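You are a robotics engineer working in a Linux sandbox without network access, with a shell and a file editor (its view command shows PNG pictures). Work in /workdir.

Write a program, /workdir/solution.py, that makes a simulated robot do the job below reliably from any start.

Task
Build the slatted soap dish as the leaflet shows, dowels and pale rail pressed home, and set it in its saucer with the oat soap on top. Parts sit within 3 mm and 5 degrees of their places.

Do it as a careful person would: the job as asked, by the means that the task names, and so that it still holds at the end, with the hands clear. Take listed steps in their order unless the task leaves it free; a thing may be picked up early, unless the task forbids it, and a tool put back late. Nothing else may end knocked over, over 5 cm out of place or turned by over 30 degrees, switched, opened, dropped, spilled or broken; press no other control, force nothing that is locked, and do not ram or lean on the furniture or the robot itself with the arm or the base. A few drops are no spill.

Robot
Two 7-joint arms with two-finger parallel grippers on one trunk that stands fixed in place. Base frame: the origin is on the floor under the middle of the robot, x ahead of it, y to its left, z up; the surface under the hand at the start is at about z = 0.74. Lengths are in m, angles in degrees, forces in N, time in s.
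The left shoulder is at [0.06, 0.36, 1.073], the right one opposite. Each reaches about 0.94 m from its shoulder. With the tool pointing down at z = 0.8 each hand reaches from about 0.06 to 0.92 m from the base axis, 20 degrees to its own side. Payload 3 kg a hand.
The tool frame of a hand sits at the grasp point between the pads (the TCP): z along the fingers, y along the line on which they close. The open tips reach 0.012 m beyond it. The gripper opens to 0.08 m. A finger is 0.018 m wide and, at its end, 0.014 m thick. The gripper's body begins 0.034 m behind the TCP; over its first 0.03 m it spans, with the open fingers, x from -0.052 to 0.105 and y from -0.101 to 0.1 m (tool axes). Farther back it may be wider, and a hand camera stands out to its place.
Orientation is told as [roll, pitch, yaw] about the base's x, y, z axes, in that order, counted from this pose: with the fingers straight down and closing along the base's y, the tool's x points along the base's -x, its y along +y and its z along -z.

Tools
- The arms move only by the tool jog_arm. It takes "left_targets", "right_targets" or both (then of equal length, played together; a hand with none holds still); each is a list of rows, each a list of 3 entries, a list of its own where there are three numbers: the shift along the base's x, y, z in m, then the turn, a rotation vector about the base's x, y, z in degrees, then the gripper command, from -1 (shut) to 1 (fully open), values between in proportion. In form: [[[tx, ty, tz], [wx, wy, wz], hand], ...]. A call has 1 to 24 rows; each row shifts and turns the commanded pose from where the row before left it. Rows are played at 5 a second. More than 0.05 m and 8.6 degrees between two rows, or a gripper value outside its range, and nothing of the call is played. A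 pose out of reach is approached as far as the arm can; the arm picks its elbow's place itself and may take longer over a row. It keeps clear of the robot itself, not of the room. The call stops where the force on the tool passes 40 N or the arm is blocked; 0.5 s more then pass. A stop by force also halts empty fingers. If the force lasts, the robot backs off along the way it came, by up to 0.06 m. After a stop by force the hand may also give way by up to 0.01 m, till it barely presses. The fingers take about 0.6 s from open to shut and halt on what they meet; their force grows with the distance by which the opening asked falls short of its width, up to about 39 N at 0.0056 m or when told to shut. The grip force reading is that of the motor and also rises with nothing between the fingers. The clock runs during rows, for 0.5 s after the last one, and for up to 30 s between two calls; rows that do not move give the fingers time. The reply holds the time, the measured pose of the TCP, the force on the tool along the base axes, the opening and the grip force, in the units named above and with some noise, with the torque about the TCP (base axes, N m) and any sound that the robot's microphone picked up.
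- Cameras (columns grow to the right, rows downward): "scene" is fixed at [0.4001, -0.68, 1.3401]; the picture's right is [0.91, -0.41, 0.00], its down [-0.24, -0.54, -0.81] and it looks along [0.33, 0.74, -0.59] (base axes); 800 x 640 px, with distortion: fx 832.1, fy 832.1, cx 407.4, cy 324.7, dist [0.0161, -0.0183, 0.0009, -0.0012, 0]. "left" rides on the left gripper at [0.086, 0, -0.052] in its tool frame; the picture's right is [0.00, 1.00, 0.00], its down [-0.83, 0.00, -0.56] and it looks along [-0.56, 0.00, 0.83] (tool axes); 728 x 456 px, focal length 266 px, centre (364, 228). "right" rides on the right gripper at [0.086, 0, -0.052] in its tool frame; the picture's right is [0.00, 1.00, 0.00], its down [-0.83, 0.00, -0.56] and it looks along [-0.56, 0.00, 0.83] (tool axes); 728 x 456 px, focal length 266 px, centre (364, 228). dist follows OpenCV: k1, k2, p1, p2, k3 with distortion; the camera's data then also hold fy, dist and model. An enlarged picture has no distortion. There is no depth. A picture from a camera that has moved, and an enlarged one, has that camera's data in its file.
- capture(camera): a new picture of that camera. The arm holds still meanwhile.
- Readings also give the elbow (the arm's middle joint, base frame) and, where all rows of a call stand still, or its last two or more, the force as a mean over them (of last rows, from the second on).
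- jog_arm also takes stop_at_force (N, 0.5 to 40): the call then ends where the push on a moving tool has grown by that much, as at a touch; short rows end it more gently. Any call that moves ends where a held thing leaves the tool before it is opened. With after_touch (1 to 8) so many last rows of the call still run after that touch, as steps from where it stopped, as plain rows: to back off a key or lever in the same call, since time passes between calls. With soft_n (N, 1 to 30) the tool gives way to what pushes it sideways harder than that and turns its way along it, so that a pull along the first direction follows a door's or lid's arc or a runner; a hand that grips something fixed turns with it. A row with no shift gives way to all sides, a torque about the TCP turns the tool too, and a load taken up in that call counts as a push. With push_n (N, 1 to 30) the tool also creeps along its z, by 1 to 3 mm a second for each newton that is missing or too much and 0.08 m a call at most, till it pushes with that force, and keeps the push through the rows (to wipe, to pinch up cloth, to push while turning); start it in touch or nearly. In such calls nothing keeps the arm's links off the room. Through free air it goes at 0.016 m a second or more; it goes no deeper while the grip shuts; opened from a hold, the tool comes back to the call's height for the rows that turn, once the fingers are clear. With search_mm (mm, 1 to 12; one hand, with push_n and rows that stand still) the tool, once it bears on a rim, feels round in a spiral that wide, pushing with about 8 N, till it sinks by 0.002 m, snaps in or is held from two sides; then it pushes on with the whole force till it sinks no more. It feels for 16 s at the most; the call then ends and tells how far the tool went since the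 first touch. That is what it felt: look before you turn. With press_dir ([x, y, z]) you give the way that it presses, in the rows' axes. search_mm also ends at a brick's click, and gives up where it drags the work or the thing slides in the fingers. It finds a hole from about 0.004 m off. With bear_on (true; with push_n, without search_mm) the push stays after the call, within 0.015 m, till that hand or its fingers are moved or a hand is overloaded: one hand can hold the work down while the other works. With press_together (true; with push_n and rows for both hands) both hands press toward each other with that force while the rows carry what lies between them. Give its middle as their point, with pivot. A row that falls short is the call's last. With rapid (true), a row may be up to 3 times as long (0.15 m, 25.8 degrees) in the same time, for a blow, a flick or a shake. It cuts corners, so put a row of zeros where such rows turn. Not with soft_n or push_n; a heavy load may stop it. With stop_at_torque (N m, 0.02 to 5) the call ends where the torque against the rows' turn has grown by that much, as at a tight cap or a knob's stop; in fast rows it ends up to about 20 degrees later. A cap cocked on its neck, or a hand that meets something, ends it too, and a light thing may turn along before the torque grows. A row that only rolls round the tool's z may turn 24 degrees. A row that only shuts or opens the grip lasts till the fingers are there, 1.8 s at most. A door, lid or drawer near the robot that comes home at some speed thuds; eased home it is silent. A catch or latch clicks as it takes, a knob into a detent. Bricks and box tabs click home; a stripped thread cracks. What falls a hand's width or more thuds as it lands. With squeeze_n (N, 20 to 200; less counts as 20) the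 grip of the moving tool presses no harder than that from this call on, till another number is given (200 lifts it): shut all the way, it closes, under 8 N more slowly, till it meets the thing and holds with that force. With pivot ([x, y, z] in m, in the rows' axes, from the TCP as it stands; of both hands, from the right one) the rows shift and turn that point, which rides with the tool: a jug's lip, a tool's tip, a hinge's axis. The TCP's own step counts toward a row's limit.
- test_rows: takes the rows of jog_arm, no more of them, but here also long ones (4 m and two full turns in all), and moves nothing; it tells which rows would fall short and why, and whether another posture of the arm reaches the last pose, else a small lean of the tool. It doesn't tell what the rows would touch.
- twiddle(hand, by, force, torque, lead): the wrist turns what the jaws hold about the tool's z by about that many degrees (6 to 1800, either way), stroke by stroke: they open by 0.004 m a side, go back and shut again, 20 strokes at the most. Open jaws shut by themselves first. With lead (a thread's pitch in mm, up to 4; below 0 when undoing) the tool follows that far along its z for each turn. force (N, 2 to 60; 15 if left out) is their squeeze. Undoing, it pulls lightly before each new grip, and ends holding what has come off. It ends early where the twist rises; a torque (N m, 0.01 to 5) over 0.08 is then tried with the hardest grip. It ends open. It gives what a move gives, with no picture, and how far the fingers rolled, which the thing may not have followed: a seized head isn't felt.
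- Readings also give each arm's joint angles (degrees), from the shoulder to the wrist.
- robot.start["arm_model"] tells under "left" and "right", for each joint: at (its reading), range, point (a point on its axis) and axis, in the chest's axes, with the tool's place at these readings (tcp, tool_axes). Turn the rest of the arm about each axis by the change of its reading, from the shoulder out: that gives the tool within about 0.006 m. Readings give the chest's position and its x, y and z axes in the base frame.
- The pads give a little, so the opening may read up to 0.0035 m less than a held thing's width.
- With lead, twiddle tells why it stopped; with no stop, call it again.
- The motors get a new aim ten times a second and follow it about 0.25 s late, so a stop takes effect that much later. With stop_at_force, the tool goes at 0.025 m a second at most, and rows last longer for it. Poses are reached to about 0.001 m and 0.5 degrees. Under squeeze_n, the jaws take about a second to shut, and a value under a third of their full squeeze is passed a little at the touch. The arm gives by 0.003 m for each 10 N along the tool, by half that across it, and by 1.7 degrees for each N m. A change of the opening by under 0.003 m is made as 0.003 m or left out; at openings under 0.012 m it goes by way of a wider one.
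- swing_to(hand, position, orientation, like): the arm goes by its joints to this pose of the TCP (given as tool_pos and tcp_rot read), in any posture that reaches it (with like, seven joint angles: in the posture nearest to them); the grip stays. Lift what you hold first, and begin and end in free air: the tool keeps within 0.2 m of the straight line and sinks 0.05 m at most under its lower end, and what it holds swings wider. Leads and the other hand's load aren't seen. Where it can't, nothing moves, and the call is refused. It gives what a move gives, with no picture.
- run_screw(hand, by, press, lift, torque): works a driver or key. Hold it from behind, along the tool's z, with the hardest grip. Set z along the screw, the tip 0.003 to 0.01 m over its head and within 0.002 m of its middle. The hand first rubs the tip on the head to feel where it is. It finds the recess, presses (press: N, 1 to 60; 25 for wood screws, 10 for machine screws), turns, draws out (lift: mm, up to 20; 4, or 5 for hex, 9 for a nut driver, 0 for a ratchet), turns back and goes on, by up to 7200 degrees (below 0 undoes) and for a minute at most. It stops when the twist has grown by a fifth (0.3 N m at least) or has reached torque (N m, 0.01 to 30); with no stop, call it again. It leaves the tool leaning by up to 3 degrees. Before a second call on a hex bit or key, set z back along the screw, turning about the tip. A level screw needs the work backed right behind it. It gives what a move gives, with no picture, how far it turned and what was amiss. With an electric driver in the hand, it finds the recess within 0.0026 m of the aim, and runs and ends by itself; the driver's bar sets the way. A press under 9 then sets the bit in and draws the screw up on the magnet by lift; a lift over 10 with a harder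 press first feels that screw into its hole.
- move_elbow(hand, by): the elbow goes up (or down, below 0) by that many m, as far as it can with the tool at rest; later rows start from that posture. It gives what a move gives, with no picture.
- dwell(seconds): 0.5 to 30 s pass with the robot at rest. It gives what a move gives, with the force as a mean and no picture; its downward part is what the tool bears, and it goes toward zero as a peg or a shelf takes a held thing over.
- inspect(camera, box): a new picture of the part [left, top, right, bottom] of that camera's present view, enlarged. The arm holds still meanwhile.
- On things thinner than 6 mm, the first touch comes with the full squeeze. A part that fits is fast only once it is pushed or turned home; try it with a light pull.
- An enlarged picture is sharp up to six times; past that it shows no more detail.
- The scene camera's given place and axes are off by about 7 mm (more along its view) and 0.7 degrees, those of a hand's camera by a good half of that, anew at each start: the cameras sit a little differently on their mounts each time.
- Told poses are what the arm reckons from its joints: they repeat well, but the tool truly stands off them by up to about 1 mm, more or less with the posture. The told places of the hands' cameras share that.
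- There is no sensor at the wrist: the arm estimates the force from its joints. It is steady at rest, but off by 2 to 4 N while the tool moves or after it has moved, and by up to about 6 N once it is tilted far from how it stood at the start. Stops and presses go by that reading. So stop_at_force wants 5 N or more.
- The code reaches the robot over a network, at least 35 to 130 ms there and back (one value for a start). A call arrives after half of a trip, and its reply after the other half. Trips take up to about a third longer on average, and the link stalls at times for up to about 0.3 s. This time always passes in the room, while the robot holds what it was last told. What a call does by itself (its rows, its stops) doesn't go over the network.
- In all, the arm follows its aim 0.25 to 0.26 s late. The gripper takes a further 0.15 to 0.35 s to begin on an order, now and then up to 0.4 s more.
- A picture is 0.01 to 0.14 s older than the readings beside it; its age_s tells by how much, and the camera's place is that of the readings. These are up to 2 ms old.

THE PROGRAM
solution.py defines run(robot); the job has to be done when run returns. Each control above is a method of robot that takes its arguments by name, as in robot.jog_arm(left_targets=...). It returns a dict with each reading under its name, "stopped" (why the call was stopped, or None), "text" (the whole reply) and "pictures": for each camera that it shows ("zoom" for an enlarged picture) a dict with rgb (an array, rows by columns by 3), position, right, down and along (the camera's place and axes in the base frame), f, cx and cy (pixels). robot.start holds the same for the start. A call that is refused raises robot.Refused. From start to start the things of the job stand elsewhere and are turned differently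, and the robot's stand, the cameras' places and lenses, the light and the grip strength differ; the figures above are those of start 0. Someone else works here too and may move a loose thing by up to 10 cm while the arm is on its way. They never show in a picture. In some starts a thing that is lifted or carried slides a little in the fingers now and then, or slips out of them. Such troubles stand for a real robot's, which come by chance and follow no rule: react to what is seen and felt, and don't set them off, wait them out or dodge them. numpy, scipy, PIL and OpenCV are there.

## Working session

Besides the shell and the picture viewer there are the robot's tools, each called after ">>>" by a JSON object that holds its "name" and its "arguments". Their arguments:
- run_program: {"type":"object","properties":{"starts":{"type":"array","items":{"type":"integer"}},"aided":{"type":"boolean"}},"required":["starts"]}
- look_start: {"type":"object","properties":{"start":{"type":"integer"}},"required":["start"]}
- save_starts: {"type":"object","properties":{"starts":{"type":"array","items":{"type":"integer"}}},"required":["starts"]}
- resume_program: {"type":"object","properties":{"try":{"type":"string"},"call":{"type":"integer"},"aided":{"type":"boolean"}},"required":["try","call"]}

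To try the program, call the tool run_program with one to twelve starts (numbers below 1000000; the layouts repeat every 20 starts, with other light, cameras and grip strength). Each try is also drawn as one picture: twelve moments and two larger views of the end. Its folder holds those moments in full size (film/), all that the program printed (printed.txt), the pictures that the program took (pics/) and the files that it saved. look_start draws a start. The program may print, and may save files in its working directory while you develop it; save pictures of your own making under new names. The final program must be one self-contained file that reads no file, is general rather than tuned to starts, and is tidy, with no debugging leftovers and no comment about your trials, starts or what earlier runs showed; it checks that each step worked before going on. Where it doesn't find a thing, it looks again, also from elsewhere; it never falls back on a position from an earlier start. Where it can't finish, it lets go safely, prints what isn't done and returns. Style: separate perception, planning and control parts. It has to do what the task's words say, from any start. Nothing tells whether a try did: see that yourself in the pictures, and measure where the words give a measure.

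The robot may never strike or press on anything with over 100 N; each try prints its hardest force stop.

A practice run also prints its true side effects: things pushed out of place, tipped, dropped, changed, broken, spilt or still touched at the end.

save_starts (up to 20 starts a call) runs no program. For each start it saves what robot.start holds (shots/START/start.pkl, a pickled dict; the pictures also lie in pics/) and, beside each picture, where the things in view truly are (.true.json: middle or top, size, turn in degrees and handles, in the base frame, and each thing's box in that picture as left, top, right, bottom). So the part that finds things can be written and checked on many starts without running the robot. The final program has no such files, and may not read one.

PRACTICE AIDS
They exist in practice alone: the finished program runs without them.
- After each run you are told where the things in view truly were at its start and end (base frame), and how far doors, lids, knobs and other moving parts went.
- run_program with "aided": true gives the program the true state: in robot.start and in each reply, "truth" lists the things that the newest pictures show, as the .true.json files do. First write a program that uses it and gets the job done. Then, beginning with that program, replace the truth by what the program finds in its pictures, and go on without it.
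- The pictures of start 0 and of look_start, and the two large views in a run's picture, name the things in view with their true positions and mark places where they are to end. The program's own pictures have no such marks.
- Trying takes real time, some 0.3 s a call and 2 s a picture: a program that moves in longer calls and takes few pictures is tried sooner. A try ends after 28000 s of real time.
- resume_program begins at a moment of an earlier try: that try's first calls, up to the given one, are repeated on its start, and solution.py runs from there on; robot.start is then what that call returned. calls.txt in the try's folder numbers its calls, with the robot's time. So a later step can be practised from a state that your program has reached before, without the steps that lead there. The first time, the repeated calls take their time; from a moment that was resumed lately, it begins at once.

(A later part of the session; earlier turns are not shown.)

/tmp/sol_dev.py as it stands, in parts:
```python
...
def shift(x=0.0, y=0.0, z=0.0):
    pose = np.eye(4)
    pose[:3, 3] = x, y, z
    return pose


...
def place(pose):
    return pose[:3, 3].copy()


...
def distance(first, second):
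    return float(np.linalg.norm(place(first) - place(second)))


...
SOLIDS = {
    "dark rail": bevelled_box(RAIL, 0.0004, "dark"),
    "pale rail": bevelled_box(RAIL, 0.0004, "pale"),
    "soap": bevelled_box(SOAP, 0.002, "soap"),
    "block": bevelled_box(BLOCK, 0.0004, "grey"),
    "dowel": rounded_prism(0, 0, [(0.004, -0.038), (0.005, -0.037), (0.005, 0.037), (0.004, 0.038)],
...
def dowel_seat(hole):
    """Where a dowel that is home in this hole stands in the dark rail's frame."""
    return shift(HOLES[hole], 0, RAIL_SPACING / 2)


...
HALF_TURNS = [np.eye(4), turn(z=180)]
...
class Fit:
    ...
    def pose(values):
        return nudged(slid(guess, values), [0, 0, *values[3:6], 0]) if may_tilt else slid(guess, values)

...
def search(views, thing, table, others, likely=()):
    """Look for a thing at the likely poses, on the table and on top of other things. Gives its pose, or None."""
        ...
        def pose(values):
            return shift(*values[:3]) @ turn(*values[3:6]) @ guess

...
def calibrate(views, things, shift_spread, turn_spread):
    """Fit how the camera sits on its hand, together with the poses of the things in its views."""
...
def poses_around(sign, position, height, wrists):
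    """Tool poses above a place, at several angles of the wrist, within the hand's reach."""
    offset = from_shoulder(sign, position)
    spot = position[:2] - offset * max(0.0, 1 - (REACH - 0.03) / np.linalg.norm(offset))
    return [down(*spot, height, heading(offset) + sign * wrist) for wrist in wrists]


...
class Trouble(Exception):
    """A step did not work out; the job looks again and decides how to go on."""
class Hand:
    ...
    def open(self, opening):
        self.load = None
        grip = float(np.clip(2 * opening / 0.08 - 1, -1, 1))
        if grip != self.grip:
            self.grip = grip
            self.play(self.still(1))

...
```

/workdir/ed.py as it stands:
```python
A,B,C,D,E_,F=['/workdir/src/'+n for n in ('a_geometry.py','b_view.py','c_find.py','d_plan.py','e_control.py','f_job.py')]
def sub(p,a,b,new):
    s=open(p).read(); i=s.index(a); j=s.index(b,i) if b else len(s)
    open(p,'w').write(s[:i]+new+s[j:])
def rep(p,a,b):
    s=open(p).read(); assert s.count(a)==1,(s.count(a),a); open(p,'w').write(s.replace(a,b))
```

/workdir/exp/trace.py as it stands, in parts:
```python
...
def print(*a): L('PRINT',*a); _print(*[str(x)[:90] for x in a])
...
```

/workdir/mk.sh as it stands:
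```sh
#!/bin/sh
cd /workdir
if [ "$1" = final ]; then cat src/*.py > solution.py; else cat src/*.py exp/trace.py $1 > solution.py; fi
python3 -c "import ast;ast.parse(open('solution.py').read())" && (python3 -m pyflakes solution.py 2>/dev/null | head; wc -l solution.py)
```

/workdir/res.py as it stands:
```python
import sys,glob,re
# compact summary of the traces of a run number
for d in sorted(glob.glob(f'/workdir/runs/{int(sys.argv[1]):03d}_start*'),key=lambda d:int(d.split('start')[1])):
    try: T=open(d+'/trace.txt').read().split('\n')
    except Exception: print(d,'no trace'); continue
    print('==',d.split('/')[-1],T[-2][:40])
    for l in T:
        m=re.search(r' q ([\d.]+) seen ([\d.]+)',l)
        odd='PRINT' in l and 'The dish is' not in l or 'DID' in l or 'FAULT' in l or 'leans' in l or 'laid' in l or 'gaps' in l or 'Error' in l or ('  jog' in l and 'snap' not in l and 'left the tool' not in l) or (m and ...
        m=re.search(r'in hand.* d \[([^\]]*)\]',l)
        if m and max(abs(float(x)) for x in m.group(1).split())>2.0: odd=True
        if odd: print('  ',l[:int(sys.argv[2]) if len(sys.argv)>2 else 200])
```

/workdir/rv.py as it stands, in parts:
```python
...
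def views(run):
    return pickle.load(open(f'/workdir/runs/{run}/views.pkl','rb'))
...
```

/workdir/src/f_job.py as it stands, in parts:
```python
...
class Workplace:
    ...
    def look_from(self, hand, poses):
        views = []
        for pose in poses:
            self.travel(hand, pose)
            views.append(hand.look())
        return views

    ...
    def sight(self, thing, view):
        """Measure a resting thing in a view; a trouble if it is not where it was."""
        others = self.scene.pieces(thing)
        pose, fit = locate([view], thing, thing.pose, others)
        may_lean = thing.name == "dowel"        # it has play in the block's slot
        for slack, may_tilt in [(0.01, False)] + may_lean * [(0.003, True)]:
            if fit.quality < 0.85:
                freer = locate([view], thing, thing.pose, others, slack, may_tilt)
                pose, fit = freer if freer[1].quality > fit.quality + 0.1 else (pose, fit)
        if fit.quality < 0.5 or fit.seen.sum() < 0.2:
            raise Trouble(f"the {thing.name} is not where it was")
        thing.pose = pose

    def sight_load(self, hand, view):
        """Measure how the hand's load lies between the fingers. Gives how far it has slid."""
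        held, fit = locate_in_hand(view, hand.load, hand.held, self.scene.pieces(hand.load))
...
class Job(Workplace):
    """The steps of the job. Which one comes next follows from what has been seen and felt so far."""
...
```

```bash
cd /workdir && python3 res.py 49 150 | grep -v "FAULT\|look_again\|gaps\|hand_over"; for s in 126 1 8 13 15 18; do grep -A14 "FAULT lean [-0-9]" runs/049_start$s/trace.txt | grep "locate dowel\|in hand dowel" | cut -c1-120; done; grep -c "press " runs/049_start*/trace.txt
```

```text
== 049_start1 [538 1019s] cpu 115.062525752
   [59 131s]   DID move_aside ['pale rail']
   [128 288s]   DID lower_by_feel [0.4998 0.0605 0.8466]
   [380 718s]   leans [ 0.  -0.1 -0.  -0.1  0.2  0.1] [ 0.  -0.   0.1 -0.  -0.1  0. ] [1. 1. 1. 1. 1. 1.]
   [464 857s]   laid [0.0014 0.491 ] [ 0.1672 45.9166]
   [487 914s]   laid [0.0015 0.482 ] [ 0.1672 45.8958]
   [507 972s]   laid [0.0014 0.5279] [ 0.1669 45.9292]
   [535 1012s]   laid [0.0013 0.4944] [0.0014 0.4995]
== 049_start8 [583 1092s] cpu 108.012459881
   [56 124s]   DID move_aside ['dark rail']
   [332 587s]   leans [ 0.8  0.8  0.1  0.1  0.1 -0.3] [-0.2  0.3 -0.3 -0.   0.2 -0.3] [1. 1. 1. 1. 1. 1.]
   [404 712s]   laid [0.0003 0.1007] [ 0.233  12.7452]
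   [434 781s]   laid [0.0002 0.0035] [ 0.6184 81.1993]
   [458 841s]   laid [0.0003 0.1131] [ 0.6186 81.1465]
   [481 899s]   laid [0.0003 0.0768] [ 0.6189 81.0258]
   [494 929s]   DID lower_by_feel [ 0.4395 -0.0199  0.8096]
   [512 975s]   laid [0.0003 0.0316] [ 0.137  80.9213]
   [547 1044s]   laid [0.0002 0.0065] [0.0027 0.1268]
   [579 1084s]   laid [0.0002 0.0265] [0.0009 0.7457]
== 049_start13 [645 1082s] cpu 87.562162201
   [279 467s]   leans [ 0.1  0.3  0.5 -0.  -0.6  0.2] [-0.1 -0.1  0.   0.1 -0.2 -0.2] [1. 1. 1. 1. 1. 1.]
   [383 665s]   DID lower_by_feel [ 0.5198 -0.0198  0.8726]
   [439 773s]   laid [0.0017 0.2722] [ 0.2029 56.6493]
   [466 807s]   laid [0.0023 0.3122] [ 0.2026 56.6276]
   [498 847s]   laid [0.0021 0.0762] [ 0.2009 57.0147]
   [530 885s]   laid [0.0022 0.428 ] [ 0.2027 56.5092]
   [562 925s]   laid [0.0016 0.0204] [ 0.2025 56.9795]
   [585 981s]   laid [0.0016 0.1073] [ 0.2024 57.0137]
   [605 1027s]   laid [0.0017 0.0832] [ 0.2024 57.0106]
   [642 1075s]   laid [0.0016 0.1142] [0.0006 0.3024]
== 049_start15 [543 1009s] cpu 119.375775662
   [111 261s]   DID lower_by_feel [0.5014 0.0012 0.847 ]
   [320 576s] PRINT fit dowel 6: the dowel slipped out of the left hand
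   [366 662s]   leans [ 0.4  0.1  0.  -0.1  0.1 -0.3] [ 0.1 -0.1 -0.3 -0.2  0.5 -0.2] [1. 1. 1. 1. 1. 1.]
   [479 881s]   laid [0.0009 0.3909] [ 0.2265 42.568 ]
   [490 901s] PRINT lay the soap on the dish: the soap slipped out of the left hand
   [504 956s]   laid [0.0009 0.2961] [0.0452 2.3617]
   [539 999s]   laid [0.0008 0.2699] [0.0014 0.8315]
== 049_start18 [521 866s] cpu 77.4164025
   [115 262s]   DID lower_by_feel [0.4802 0.0206 0.8471]
   [385 670s]   leans [ 0.2  0.  -0.  -0.  -0.1 -0.1] [ 0.  -0.1 -0.1 -0.1 -0.  -0. ] [1. 1. 1. 1. 1. 1.]
   [398 693s]   in hand pale rail v 75 [ 0.2  0.5 11.3] d [-0.1  0.6  3.2 -0.  -0.1 -0.2] q 1.0 seen 0.82
   [466 792s]   laid [0.0008 0.1512] [ 0.31  47.901]
   [480 814s]   DID drag_clear ['soap']
   [480 814s]   DID make_room ['soap']
   [480 814s]   DID move_aside ['soap']
   [518 859s]   laid [0.0007 0.022 ] [0.0003 0.6718]
== 049_start126 [501 851s] cpu 78.929500031
   [110 258s]   DID lower_by_feel [0.4992 0.0005 0.8471]
   [278 522s]   in hand dowel v 58 [-0.2  0.7 32. ] d [-0.2  0.6  8.1 -0.  -0.2  0. ] q 1.0 seen 0.72
   [311 558s]   DID press_dowel [1, (0.0, 0.0)]
   [347 603s]   leans [ 0.1 -0.4 -0.2 -0.3  0.3  0.1] [ 0.1 -0.4 -0.3  0.3  0.1  0.1] [1. 1. 1. 1. 1. 1.]
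   [443 779s]   in hand dark rail v 83 [-0.8 -0.4 21.7] d [-0.1 -0.3  2.9  0.5 -0.1 -0.1] q 0.93 seen 2.97
   [465 803s]   laid [0.0012 0.4806] [ 0.2414 33.6449]
   [497 843s]   laid [0.0011 0.5572] [0.0005 0.4358]
[62 150s]   locate dowel v 19 [0.5748 0.16   0.783 ] -60.0 d [0.2 0.4 0. ] q 0.99 seen 0.66
[169 369s]   locate dowel v 43 [0.6127 0.148  0.783 ] -60.0 d [0.2 1.1 0. ] q 0.99 seen 0.66
[176 380s]   in hand dowel v 44 [-0.1  0.5 23.9] d [-0.   0.7 -0.4  0.   0.4  0. ] q 1.0 seen 0.82
[217 446s]   locate dowel v 51 [0.6257 0.1864 0.783 ] -59.8 d [-0.2  0.2  0.2] q 0.98 seen 0.45
[225 458s]   in hand dowel v 52 [ 0.9  0.5 24.4] d [ 0.6  0.8 -0.   0.   0.3 -0. ] q 1.0 seen 0.84
[193 415s]   locate dowel v 45 [ 0.4702 -0.0319  0.783 ] 90.1 d [0.6 0.1 0.1] q 0.97 seen 0.44
[200 426s]   in hand dowel v 46 [ 0.3  0.7 24.3] d [-0.1  0.3 -0.  -0.   0.  -0. ] q 1.0 seen 0.65
[249 514s]   locate dowel v 53 [ 0.5549 -0.0074  0.783 ] 134.9 d [-0.6 -1.7 -0.1] q 1.0 seen 0.56
[256 528s]   in hand dowel v 54 [ 0.2  0.9 24.3] d [ 0.8  0.4 -0.3  0.   0.6 -0. ] q 1.0 seen 0.78
[320 636s]   locate dowel v 64 [0.4763 0.0074 0.783 ] 90.1 d [0.2 0.  0.1] q 0.94 seen 0.67
[327 648s]   in hand dowel v 65 [ 0.3  1.  23.8] d [ 0.4  0.7  0.3  0.  -0.1 -0. ] q 1.0 seen 0.59
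[79 180s]   locate dowel v 21 [0.5013 0.2013 0.783 ] -45.1 d [ 0.8 -0.5 -0.1] q 0.98 seen 0.67
[86 191s]   in hand dowel v 22 [-1.   0.5 24. ] d [-0.1  0.8  0.  -0.1 -0.  -0. ] q 0.99 seen 0.51
[88 194s]   in hand dowel v 23 [-0.5  0.  24.1] d [ 0.5 -0.4  0.1 -0.   0.1  0. ] q 1.0 seen 0.47
[124 258s]   locate dowel v 29 [0.5422 0.2037 0.783 ] -45.1 d [ 0.   0.1 -0.1] q 1.0 seen 0.67
[132 270s]   in hand dowel v 30 [-0.1  0.3 24.3] d [-0.1  0.4  0.2 -0.  -0.2 -0. ] q 1.0 seen 0.52
[134 272s]   in hand dowel v 31 [-0.5  0.1 24.2] d [-0.5 -0.1 -0.1 -0.  -0.1  0. ] q 1.0 seen 0.51
[179 351s]   locate dowel v 37 [0.5825 0.206  0.783 ] -59.9 d [ 0.3 -0.5  0.1] q 0.99 seen 0.67
[186 362s]   in hand dowel v 38 [-1.2  0.4 24.4] d [-1.   0.9  0.   0.  -0.4  0. ] q 1.0 seen 0.49
[90 185s]   locate dowel v 22 [0.4397 0.0057 0.783 ] 74.8 d [-0.1 -0.  -0.2] q 1.0 seen 0.44
[98 199s]   in hand dowel v 23 [-0.2 -0.2 23.1] d [ 0.2  0.3  0.   0.   0.1 -0. ] q 1.0 seen 0.45
[172 317s]   locate dowel v 33 [0.3837 0.0224 0.783 ] 29.9 d [ 0.  -0.6 -0.1] q 1.0 seen 0.41
[179 328s]   in hand dowel v 34 [-0.2 -0.4 24.5] d [-0.4 -1.  -0.   0.1 -0.1 -0. ] q 1.0 seen 0.48
[222 395s]   locate dowel v 41 [0.4198 0.0417 0.783 ] 30.0 d [0.1 0.4 0. ] q 1.0 seen 0.39
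[229 405s]   in hand dowel v 42 [-0.4 -0.5 24. ] d [-0.4 -0.3 -0.   0.  -0.1  0. ] q 1.0 seen 0.47
[64 152s]   locate dowel v 19 [0.5902 0.1597 0.783 ] -60.0 d [-0.3  0.2 -0. ] q 1.0 seen 0.67
[173 376s]   locate dowel v 43 [0.6275 0.1488 0.783 ] -60.1 d [-0.   0.5 -0.1] q 1.0 seen 0.66
[180 386s]   in hand dowel v 44 [-0.6 -0.2 24. ] d [ 0.  -0.7 -0.1 -0.   0.2  0. ] q 0.97 seen 0.83
[224 456s]   locate dowel v 51 [0.601  0.1986 0.783 ] -45.0 d [-0.   0.6 -0. ] q 1.0 seen 0.66
[232 467s]   in hand dowel v 52 [-0.6  0.3 24. ] d [ 0.1 -0.3 -0.  -0.   0.1  0. ] q 1.0 seen 0.83
[66 155s]   locate dowel v 19 [0.5912 0.0761 0.783 ] -135.1 d [-0.7 -1.1 -0.1] q 1.0 seen 0.67
[207 408s]   locate dowel v 46 [0.5921 0.1177 0.783 ] -30.2 d [ 0.8 -0.2 -0.2] q 1.0 seen 0.54
[214 419s]   in hand dowel v 47 [-0.4 -0.5 24.3] d [-0.1 -0.9 -0.2  0.1  0.2  0. ] q 1.0 seen 0.66
[258 485s]   locate dowel v 54 [0.631  0.1177 0.783 ] -135.2 d [ 0.4 -0.1 -0.2] q 1.0 seen 0.67
[265 495s]   in hand dowel v 55 [-0.7 -0.5 24.1] d [ 0.3 -0.3  0.2  0.1 -0.   0. ] q 1.0 seen 0.58
[267 497s]   in hand dowel v 56 [-1.1 -0.5 24. ] d [-0.4 -0.1 -0.1  0.  -0.   0. ] q 1.0 seen 0.58
runs/049_start1/trace.txt:10
runs/049_start126/trace.txt:10
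runs/049_start13/trace.txt:13
runs/049_start15/trace.txt:9
runs/049_start18/trace.txt:10
runs/049_start8/trace.txt:11
```

```bash
cd /workdir && awk -F'[][ ]' '$2>=410 && $2<=565' runs/049_start13/trace.txt | grep -v "elbow\|search" | cut -c1-170 | head -70
```

```text
[410 732s]   in hand dark rail v 75 [-0.4  0.3 53.2] d [-0.3  0.1 -0.3  0.1 -0.  -0.1] q 0.93 seen 4.09
[412 736s]   take right dark rail [ 0.4797 -0.0381  0.8848] yaw 1 op 0.0148 33.9
[415 740s]   DID hand_over []
[420 750s]   in hand dark rail v 76 [-0.1  0.8 18.7] d [-0.   0.8  0.1 -0.2  0.  -0.1] q 0.98 seen 2.76
[420 750s]   locate saucer v 76 [ 0.6317 -0.0928  0.7465] 61.0 d [-0.3 -0.9  0.1] q 0.86 seen 0.71
[422 752s]   in hand dark rail v 77 [-0.3  0.8 18.4] d [-0.2 -0.1 -0.3 -0.  -0.  -0. ] q 0.98 seen 2.74
[422 752s]   locate saucer v 77 [ 0.6324 -0.0925  0.7465] 61.0 d [ 0.8  0.3 -0. ] q 0.67 seen 0.7
[422 752s]   locate saucer v 77 [ 0.6324 -0.0925  0.7465] 61.0 d [ 0.7  0.4 -0. ] q 0.7 seen 0.7
[431 764s]   press 1.5:1(0.5,0.1) 1.2:3(0.8,0.1) 1.2:7(0.7,0.2)
[439 773s]   locate saucer v 78 [ 0.6316 -0.0924  0.7465] 61.0 d [-0.9  0.1 -0. ] q 0.99 seen 0.97
[439 773s]   locate dark rail v 78 [ 0.6651 -0.1098  0.757 ] -118.8 d [0.3 0.3 0.1] q 0.91 seen 3.99
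[439 773s]   laid [0.0017 0.2722] [ 0.2029 56.6493]
[444 779s]   locate dark rail v 79 [ 0.6654 -0.1096  0.757 ] -118.8 d [ 0.3  0.2 -0.1] q 0.82 seen 3.98
[444 779s]   locate dark rail v 79 [ 0.6654 -0.1096  0.757 ] -118.8 d [ 0.3  0.2 -0.1] q 0.82 seen 3.98
[447 784s]   take right dark rail [ 0.6021 -0.0745  0.7751] yaw 61 op 0.0148 33.8
[451 789s]   in hand dark rail v 80 [  1.3 -72.6  17.7] d [ 1.1 -0.3 -0.4  0.1 -0.  -0. ] q 0.99 seen 2.62
[451 789s]   locate saucer v 80 [ 0.633  -0.0932  0.7465] 61.5 d [ 1.4 -0.8  0.5] q 0.74 seen 0.28
[451 789s]   locate saucer v 80 [ 0.633  -0.093   0.7465] 61.2 d [ 1.4 -0.6  0.2] q 0.67 seen 0.28
[453 792s]   in hand dark rail v 81 [  1.3 -72.5  18.1] d [-0.   0.1  0.4 -0.  -0.   0. ] q 0.99 seen 2.62
[453 792s]   locate saucer v 81 [ 0.6334 -0.0933  0.7465] 61.1 d [ 0.4 -0.1 -0.4] q 0.89 seen 0.25
[458 799s]   press 1.6:-0(0.1,0.1) 0.1:1(0.3,0.1) 0.0:5(0.3,0.2)
[466 807s]   locate saucer v 82 [ 0.6316 -0.0924  0.7465] 61.0 d [-1.8  0.9 -0.2] q 0.99 seen 0.96
[466 807s]   locate dark rail v 82 [ 0.6658 -0.1101  0.757 ] -118.7 d [0.2 0.6 0.1] q 0.89 seen 3.99
[466 807s]   laid [0.0023 0.3122] [ 0.2026 56.6276]
[471 813s]   locate dark rail v 83 [ 0.6658 -0.11    0.757 ] -118.9 d [ 0.   0.1 -0.2] q 0.89 seen 3.98
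[474 818s]   take right dark rail [ 0.6027 -0.0754  0.7756] yaw 61 op 0.0148 34.1
[478 823s]   in hand dark rail v 84 [  0.4 -72.4  17.7] d [ 0.5 -0.4 -1.   0.1 -0.2 -0.1] q 1.0 seen 2.7
[478 823s]   locate saucer v 84 [ 0.633  -0.0933  0.7465] 61.1 d [ 1.4 -0.8  0.2] q 0.61 seen 0.29
[478 823s]   locate saucer v 84 [ 0.6331 -0.0934  0.7465] 61.1 d [ 1.5 -0.9  0.1] q 0.68 seen 0.29
[480 826s]   in hand dark rail v 85 [  0.2 -72.2  18. ] d [-0.2  0.2  0.3  0.  -0.  -0. ] q 0.99 seen 2.61
[480 826s]   locate saucer v 85 [ 0.6332 -0.0928  0.7465] 61.1 d [ 0.2  0.5 -0. ] q 0.8 seen 0.25
[480 826s]   locate saucer v 85 [ 0.6331 -0.0927  0.7465] 61.1 d [ 0.1  0.5 -0. ] q 0.8 seen 0.25
[490 838s]   press 1.4:0(-0.4,0.1) 0.7:1(-0.2,-0.1) 0.5:3(-0.2,-0.2)
[498 847s]   locate saucer v 86 [ 0.6315 -0.0927  0.7465] 61.0 d [-1.7  0.1 -0.2] q 0.98 seen 0.97
[498 847s]   locate dark rail v 86 [ 0.6648 -0.1119  0.757 ] -119.1 d [ 0.2 -0.6 -0.4] q 0.95 seen 3.98
[498 847s]   laid [0.0021 0.0762] [ 0.2009 57.0147]
[503 852s]   locate dark rail v 87 [ 0.6649 -0.1118  0.757 ] -119.3 d [ 0.1  0.1 -0.2] q 0.89 seen 3.98
[506 857s]   take right dark rail [ 0.6018 -0.076   0.7754] yaw 61 op 0.0148 34.7
[510 862s]   in hand dark rail v 88 [  0.5 -72.1  17.4] d [ 0.2  0.5 -0.8  0.1 -0.1  0. ] q 1.0 seen 2.69
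[510 862s]   locate saucer v 88 [ 0.6328 -0.0929  0.7465] 61.6 d [ 1.3 -0.2  0.6] q 0.82 seen 0.28
[510 862s]   locate saucer v 88 [ 0.6328 -0.0929  0.7465] 61.6 d [ 1.3 -0.2  0.6] q 0.85 seen 0.28
[512 865s]   in hand dark rail v 89 [  0.4 -72.3  17.7] d [-0.1 -0.2  0.3 -0.  -0.1 -0. ] q 0.99 seen 2.54
[512 865s]   locate saucer v 89 [ 0.6331 -0.0926  0.7465] 61.1 d [ 0.3  0.2 -0.4] q 0.83 seen 0.25
[512 865s]   locate saucer v 89 [ 0.6331 -0.0926  0.7465] 61.1 d [ 0.3  0.2 -0.4] q 0.83 seen 0.25
[522 877s]   press 1.3:0(-0.1,0.3) 0.2:3(0.0,0.2) 0.1:4(0.0,0.2)
[530 885s]   locate saucer v 90 [ 0.6316 -0.0925  0.7465] 61.0 d [-1.5  0.1 -0.2] q 1.0 seen 0.96
[530 885s]   locate dark rail v 90 [ 0.6657 -0.11    0.757 ] -118.6 d [0.5 0.  0.1] q 0.89 seen 3.98
[530 885s]   laid [0.0022 0.428 ] [ 0.2027 56.5092]
[535 891s]   locate dark rail v 91 [ 0.6656 -0.1099  0.757 ] -118.8 d [-0.1  0.1 -0.2] q 0.89 seen 3.98
[538 896s]   take right dark rail [ 0.6021 -0.0749  0.7759] yaw 61 op 0.0148 34.0
[542 901s]   in hand dark rail v 92 [  0.6 -72.8  18.1] d [ 0.6 -0.2 -0.7  0.2 -0.1 -0. ] q 0.99 seen 2.69
[542 901s]   locate saucer v 92 [ 0.6329 -0.0938  0.7465] 61.0 d [ 1.3 -1.3  0. ] q 0.83 seen 0.3
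[542 901s]   locate saucer v 92 [ 0.633  -0.0938  0.7465] 60.9 d [ 1.4 -1.3 -0. ] q 0.73 seen 0.29
[544 904s]   in hand dark rail v 93 [ -0.1 -72.3  18. ] d [-0.7  0.5 -0.  -0.  -0.1 -0. ] q 0.99 seen 2.69
[544 904s]   locate saucer v 93 [ 0.6333 -0.0928  0.7465] 61.1 d [0.3 1.1 0.1] q 0.8 seen 0.25
[544 904s]   locate saucer v 93 [ 0.6332 -0.0927  0.7465] 61.1 d [0.3 1.1 0.1] q 0.77 seen 0.25
[554 916s]   press 1.8:1(-0.2,0.1) 0.4:1(-0.1,0.4) 0.4:2(-0.1,0.4) 0.4:5(-0.1,0.5)
[562 925s]   locate saucer v 94 [ 0.6316 -0.0924  0.7465] 60.9 d [-1.7  0.3 -0.2] q 1.0 seen 0.96
[562 925s]   locate dark rail v 94 [ 0.6651 -0.1104  0.757 ] -119.1 d [ 0.1 -0.2  0.1] q 0.89 seen 3.99
[562 925s]   laid [0.0016 0.0204] [ 0.2025 56.9795]
```

```bash
cd /workdir && python3 - <<'EOF'
import glob,re,numpy as np
rows=[]
for f in sorted(glob.glob('runs/0[2-4]*/trace.txt')):
    last=None
    for l in open(f):
        m=re.search(r'locate saucer v (\d+) \[([^\]]*)\].* q ([\d.]+) seen ([\d.]+)',l)
        if m:
            p=np.array(m.group(2).split(),float); q,s=float(m.group(3)),float(m.group(4))
            if s>0.85 and q>0.9 and last is not None and last[2]<0.85:
                rows.append((last[2],last[1],1e3*np.linalg.norm(p-last[0]),f))
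            last=(p,q,s)
a=np.array([r[:3] for r in rows])
for lo,hi in ((0,.35),(.35,.5),(.5,.65),(.65,.85)):
    b=a[(a[:,0]>=lo)&(a[:,0]<hi)]
    if len(b): print(lo,hi,len(b),'err mean',b[:,2].mean().round(2),'max',b[:,2].max().round(2))
v=[float(m) for f in glob.glob('runs/04*/trace.txt') for m in re.findall(r'laid \[([\d.]+)',open(f).read())[:1]]
print(np.round(np.sort(v)*1e3,1))
EOF
```

```text
0 0.35 4 err mean 1.69 max 2.01
0.35 0.5 7 err mean 1.07 max 2.28
0.5 0.65 11 err mean 0.65 max 1.2
0.65 0.85 47 err mean 0.36 max 1.0
[0.2 0.2 0.3 0.3 0.3 0.4 0.5 0.5 0.5 0.5 0.5 0.6 0.6 0.7 0.7 0.7 0.8 0.9
 0.9 1.1 1.1 1.2 1.2 1.4 1.4 1.5 1.5 1.7 1.9 1.9]
```

```bash
cd /workdir && python3 - <<'EOF'
from ed import *
rep(F,'''            raise Trouble(f"the {thing.name} is not where it was")
        thing.pose = pose
''','''            raise Trouble(f"the {thing.name} is not where it was")
        glimpse = thing is self.saucer and fit.seen.sum() < 0.5     # enough to confirm its place, not to better it
        if not glimpse or distance(pose, thing.pose) > 0.003:
            thing.pose = pose
''')
EOF
cat > exp/resume126.py <<'EOF'

# ---- resuming with the first dowel already in the rail
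_survey=Job.survey
def _fsurvey(j):
    for h in j.hands.values(): h.open(0.08)
    try: _survey(j)
    except Trouble as t:
        if j.scene is None: raise
    j.frame.pose=min((j.frame.pose@h for h in HALF_TURNS),key=lambda p:distance(p@dowel_seat(5),shift(.41,.174,.784)))
    j.frame.fitted[5]=(SOLIDS['dowel'],dowel_seat(5))
Job.survey=_fsurvey
def _ftune(j):
    for sign in (-1,1):
        hand=j.hands[sign]; views=j.look_from(hand,poses_around(sign,place(j.pale.pose),0.885,(-130,-40,50)))
        calibrate(views,[j.pale],0.0015,0.1); hand.mount=views[0].mount
    j.tuned=True
Job.tune_cameras=_ftune
EOF
./mk.sh exp/resume126.py
```

```text
1875 solution.py
```

>>> {"name": "resume_program", "arguments": {"try": "048_start126", "call": 86, "aided": true}}

```text
start 126: the program ran to its end; ended at 746 s after 366 calls; force stops 0; side effects: none; picture: runs/050_start126/film.png
truly, at the start (base frame, m): drip saucer middle [0.447, -0.187, 0.746], turned -100.0 degrees; dark rail middle [0.434, 0.216, 0.747], turned 58.0 degrees; oat soap middle [0.654, -0.067, 0.753], turned -66.0 degrees; slat dowel middle [0.585, 0.198, 0.783], turned 72.0 degrees; slat dowel middle [0.573, 0.159, 0.783], turned 72.0 degrees; slat dowel middle [0.623, 0.186, 0.783], turned 72.0 degrees; slat dowel middle [0.611, 0.147, 0.783], turned 72.0 degrees; slat dowel middle [0.661, 0.173, 0.783], turned 72.0 degrees; slat dowel middle [0.649, 0.135, 0.783], turned 72.0 degrees; pale rail middle [0.496, 0.052, 0.747], turned -148.0 degrees; rose lip balm middle [0.505, -0.332, 0.776], turned -125.0 degrees; honey lip balm middle [0.555, -0.332, 0.776], turned -25.0 degrees; dowel block middle [0.617, 0.166, 0.752], turned -108.0 degrees; honey lip balm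 middle [0.605, -0.332, 0.776], turned -100.0 degrees; mint lip balm middle [0.505, -0.378, 0.776], turned -75.0 degrees; mint lip balm middle [0.555, -0.378, 0.776], turned -150.0 degrees
truly, at the end (base frame, m): drip saucer middle [0.447, -0.187, 0.746], turned -100.0 degrees; dark rail middle [0.484, -0.193, 0.757], turned -99.0 degrees; oat soap middle [0.448, -0.186, 0.775], turned -99.0 degrees; slat dowel middle [0.453, -0.158, 0.757], turned -99.0 degrees; slat dowel middle [0.456, -0.139, 0.757], turned -99.0 degrees; slat dowel middle [0.447, -0.196, 0.757], turned -99.0 degrees; slat dowel middle [0.45, -0.177, 0.757], turned -99.0 degrees; slat dowel middle [0.44, -0.235, 0.757], turned -100.0 degrees; slat dowel middle [0.444, -0.215, 0.757], turned -100.0 degrees; pale rail middle [0.412, -0.181, 0.757], turned 81.0 degrees; mint lip balm middle [0.505, -0.378, 0.776], turned -75.0 degrees; rose lip balm middle [0.505, -0.332, 0.776], turned -125.0 degrees; mint lip balm middle [0.555, -0.378, 0.776], turned -150.0 degrees; display stand middle [0.575, -0.54, 0.766], turned -90.0 degrees; honey lip balm middle [0.555, -0.332, 0.776], turned -25.0 degrees; rose lip balm middle [0.605, -0.378, 0.776], turned -50.0 degrees
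fit dowel 2: the dowel slipped out of the left hand
fit the pale rail: the pale rail is not where it was
The dish is built and lies in its saucer with the soap.
```

```bash
cd /workdir; head -50 runs/050_start126/trace.txt | grep -v elbow | cut -c1-170; python3 res.py 50 150
```

```text
[23 211s]   calibrate [-3.42  0.11  3.95 -0.06 -0.04  0.38] [0.97 1.   0.99 0.84 0.81]
[23 211s]   calibrate [-2.08  0.84  2.96  0.14  0.03  0.  ] [0.95 0.94 0.98 0.64 0.81]
[23 211s]   search dark rail (array([0.4354, 0.216 , 0.7475]), 59, array([0., 0., 1.]))
[23 211s]   search pale rail (array([0.4972, 0.052 , 0.7475]), 32, array([0., 0., 1.]))
[23 211s]   search soap (array([ 0.6554, -0.0671,  0.753 ]), -66, array([0., 0., 1.]))
[23 211s]   search saucer (array([ 0.4486, -0.1865,  0.7465]), 80, array([0., 0., 1.]))
[23 211s]   search block (array([0.619 , 0.1667, 0.752 ]), -18, array([0., 0., 1.]))
[29 232s]   calibrate [-2.58  1.02  2.67  0.15  0.05  0.02] [0.96]
[38 255s]   calibrate [-3.51  0.33  4.07 -0.07 -0.    0.41] [0.99]
[41 263s]   locate dowel v 14 [0.579  0.2049 0.783 ] -59.9 d [-4.4  5.6  0.1] q 0.22 seen 0.46
[41 263s]   locate dowel v 14 [0.5786 0.2051 0.783 ] -59.8 d [-4.8  5.8  0.2] q 0.18 seen 0.47
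[41 263s]   locate dowel v 14 [0.5832 0.1996 0.7831] -60.1 d [-0.2  0.4  0.1] q 0.98 seen 0.46
[44 268s]   take left dowel [0.581  0.2003 0.8073] yaw -60 op 0.0098 32.0
[46 272s]   jog left [0.492  0.1878 0.8644] op 0.0 F [0.3, -0.2, -2.2] stopped in row 7 (left hand): the held thing left the tool; the commanded pose is now the measured 
[47 273s] PRINT fit dowel 2: the dowel slipped out of the left hand
[60 296s]   search block (array([0.6196, 0.1664, 0.752 ]), -19, array([0., 0., 1.]))
[60 296s]   search saucer (array([ 0.4485, -0.187 ,  0.7465]), 81, array([0., 0., 1.]))
[60 296s]   search pale rail (array([0.4975, 0.0521, 0.7475]), 32, array([0., 0., 1.]))
[60 296s]   search dark rail (array([0.4363, 0.2161, 0.7475]), -121, array([0., 0., 1.]))
[60 296s]   search soap (array([ 0.6557, -0.0672,  0.753 ]), -67, array([0., 0., 1.]))
[60 296s]   search dowel (array([0.5273, 0.1903, 0.778 ]), -90, array([0., 0., 1.]))
[60 296s]   DID look_again []
[66 318s]   locate dowel v 19 [0.5264 0.1907 0.778 ] -119.7 d [-1.   0.3  0.3] q 1.0 seen 1.0
[69 323s]   take left dowel [0.5262 0.1903 0.802 ] yaw -120 op 0.01 31.9
[73 327s]   in hand dowel v 20 [ 0.2  0.5 24.2] d [-0.2  0.4  0.2 -0.  -0.2 -0. ] q 1.0 seen 0.84
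[73 327s]   locate dark rail v 20 [0.435  0.2162 0.7475] -120.9 d [-0.4  0.3  0.1] q 0.99 seen 1.02
[73 327s]   holes -0.0
[75 329s]   in hand dowel v 21 [ 0.3  0.4 24.2] d [ 0.1 -0.1  0.1 -0.   0.  -0. ] q 1.0 seen 0.84
[75 329s]   locate dark rail v 21 [0.4351 0.2165 0.7475] -120.9 d [ 0.   0.3 -0. ] q 1.0 seen 0.88
[75 329s]   holes 0.1
[86 341s]   jog left [0.4202 0.1908 0.8082] op 0.01 F [-1.9, 1.7, 17.4]  ['heard: snap']
[88 343s]   press 10.1:-1(-0.1,0.2) 7.7:1(-0.3,0.3) 6.9:3(-0.0,-0.1) 5.9:8(-0.0,-0.1) 5.2:10(0.2,-0.3) 4.4:12(0.1,-0.2) 3.6:15(0.5,-0.5) 1.8:15(0.6,-0.3) -0.0:17(0.7,-0.4
[93 351s]   locate dowel v 22 [0.6119 0.1484 0.783 ] -59.9 d [-1.1  1.   0.1] q 0.98 seen 0.66
[96 356s]   take left dowel [0.6123 0.1486 0.8062] yaw -60 op 0.01 32.1
[100 362s]   in hand dowel v 23 [ 0.3  0.3 23.4] d [ 0.1  0.8  0.2 -0.1 -0.   0. ] q 0.98 seen 0.82
[100 362s]   locate dark rail v 23 [0.4349 0.2164 0.7475] -120.9 d [-0.1  0.   0. ] q 0.95 seen 1.21
[100 362s]   holes 0.1
[102 364s]   in hand dowel v 24 [ 0.2  0.3 23.3] d [-0.2  0.  -0.  -0.1  0.   0. ] q 1.0 seen 0.82
[102 364s]   locate dark rail v 24 [0.4348 0.2164 0.7475] -120.9 d [-0.1 -0.  -0. ] q 0.99 seen 1.06
[102 364s]   holes 0.1
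[117 380s]   jog left [0.4297 0.2079 0.8081] op 0.01 F [-0.1, 0.3, 16.0]  ['heard: snap']
[119 381s]   press 9.3:-1(-0.5,-0.0) 8.3:0(-0.5,0.1) 7.5:3(-0.4,-0.2) 6.4:7(-0.5,-0.1) 5.4:9(-0.3,0.4) 5.0:11(-0.2,0.6) 3.9:15(0.3,0.4) 2.5:16(0.7,0.2) 0.8:16(0.3,-0.1)S 
[124 389s]   locate dowel v 25 [0.6245 0.1861 0.783 ] -59.8 d [-1.2  0.6  0.2] q 0.98 seen 0.44
[127 394s]   take left dowel [0.6252 0.1862 0.8068] yaw -60 op 0.01 31.5
== 050_start126 [366 746s] cpu 33.605137482
   [41 263s]   locate dowel v 14 [0.579  0.2049 0.783 ] -59.9 d [-4.4  5.6  0.1] q 0.22 seen 0.46
   [41 263s]   locate dowel v 14 [0.5786 0.2051 0.783 ] -59.8 d [-4.8  5.8  0.2] q 0.18 seen 0.47
   [47 273s] PRINT fit dowel 2: the dowel slipped out of the left hand
   [60 296s]   DID look_again []
   [211 496s]   leans [ 0.3  0.1  0.  -0.2  0.  -0.2] [-0.1 -0.3  0.5 -0.1  0.1 -0.1] [1. 1. 1. 1. 1. 1.]
   [215 506s]   locate pale rail v 35 [0.4972 0.052  0.7475] 31.6 d [0. 0. 0.] q 0.0 seen 1.0
   [215 506s]   locate pale rail v 35 [0.4972 0.052  0.7475] 31.6 d [0. 0. 0.] q 0.0 seen 1.0
   [215 506s] PRINT fit the pale rail: the pale rail is not where it was
   [225 525s]   DID look_again []
   [245 570s]   DID move_aside ['pale rail']
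   [283 625s]   gaps [-0.1 -0.1] 1.0
   [303 662s]   DID hand_over []
   [332 700s]   laid [0.0012 0.104 ] [ 0.2393 32.992 ]
   [363 739s]   laid [0.0012 0.0511] [0.0004 0.1321]
```

```bash
cd /workdir && ./mk.sh final && awk 'length>120' solution.py | wc -l; cp solution.py final_v6.py; rm -rf src_v6; cp -r src src_v6; md5sum solution.py; diff src_v5/f_job.py src/f_job.py
```

```text
1798 solution.py
0
c230d857906e2661f3b0e46eba426d79  solution.py
21a22
>         self.disputed = []          # poses that a survey gave and a close look did not bear out
68,70c69,73
<         if fit.quality < 0.85:
<             wider = locate([view], thing, thing.pose, others, 0.01)
<             pose, fit = wider if wider[1].quality > fit.quality + 0.1 else (pose, fit)
---
>         may_lean = thing.name == "dowel"        # it has play in the block's slot
>         for slack, may_tilt in [(0.01, False)] + may_lean * [(0.003, True)]:
>             if fit.quality < 0.85:
>                 freer = locate([view], thing, thing.pose, others, slack, may_tilt)
>                 pose, fit = freer if freer[1].quality > fit.quality + 0.1 else (pose, fit)
73c76,78
<         thing.pose = pose
---
>         glimpse = thing is self.saucer and fit.seen.sum() < 0.5     # enough to confirm its place, not to better it
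>         if not glimpse or distance(pose, thing.pose) > 0.003:
>             thing.pose = pose
154c159,162
<         """Look at a thing from just above, then grip it as the plan, a (sign, grasp) pair, says."""
---
>         """Look at a thing from just above, then grip it as the plan, a (sign, grasp) pair, says.
> 
>         Where that look is unclear, the hand goes on only once three surveys have agreed on the place.
>         """
162c170,175
<         self.sight(thing, hand.look())
---
>         try:
>             self.sight(thing, hand.look())
>         except Trouble:
>             self.disputed.append(thing.pose)
>             if sum(distance(thing.pose, pose) < ROUGHLY for pose in self.disputed) < 3:
>                 raise
239a253,258
>     def spots_for(self, hand):
>         """The free spots on the table on which the hand can set its load down."""
>         thing, obstacles = hand.load, self.scene.obstacles(hand.load)
>         return (spot for spot in free_spots(self.scene, thing, laid_down(thing, FINGERS_DOWN @ hand.held), (0.5, 0.0))
>                 if merit(hand.sign, [spot @ inverse(hand.held)], hand.grasp.opening, obstacles) is not None)
> 
249,254c268,271
<         obstacles = self.scene.obstacles(thing)
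<         for spot in free_spots(self.scene, thing, laid_down(thing, FINGERS_DOWN @ hand.held), (0.5, 0.0)):
<             if merit(hand.sign, [spot @ inverse(hand.held)], hand.grasp.opening, obstacles) and suits(spot):
<                 self.put_at(hand, spot)
<                 return
<         raise Trouble(f"there is no room to put the {thing.name} down")
---
>         spot = next(filter(suits, self.spots_for(hand)), None)
>         if spot is None:
>             raise Trouble(f"there is no room to put the {thing.name} down")
>         self.put_at(hand, spot)
258,259c275
<         resting = laid_down(hand.load, FINGERS_DOWN @ hand.held)
<         spot = next(free_spots(self.scene, hand.load, resting, (0.5, 0.0)), shift(0.5) @ resting)
---
>         spot = next(self.spots_for(hand), shift(0.5) @ laid_down(hand.load, FINGERS_DOWN @ hand.held))
614a631,637
>     def recover(self, afresh):
>         """Take stock after a mishap. To start a step afresh, the hands first put down what they hold."""
>         for hand in self.hands.values():
>             if afresh and hand.load:
>                 self.lower_by_feel(hand)
>         self.look_again()
> 
625c648
<                     self.look_again()
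---
>                     self.recover(afresh=tries[title] > MOST_TRIES // 3)
```

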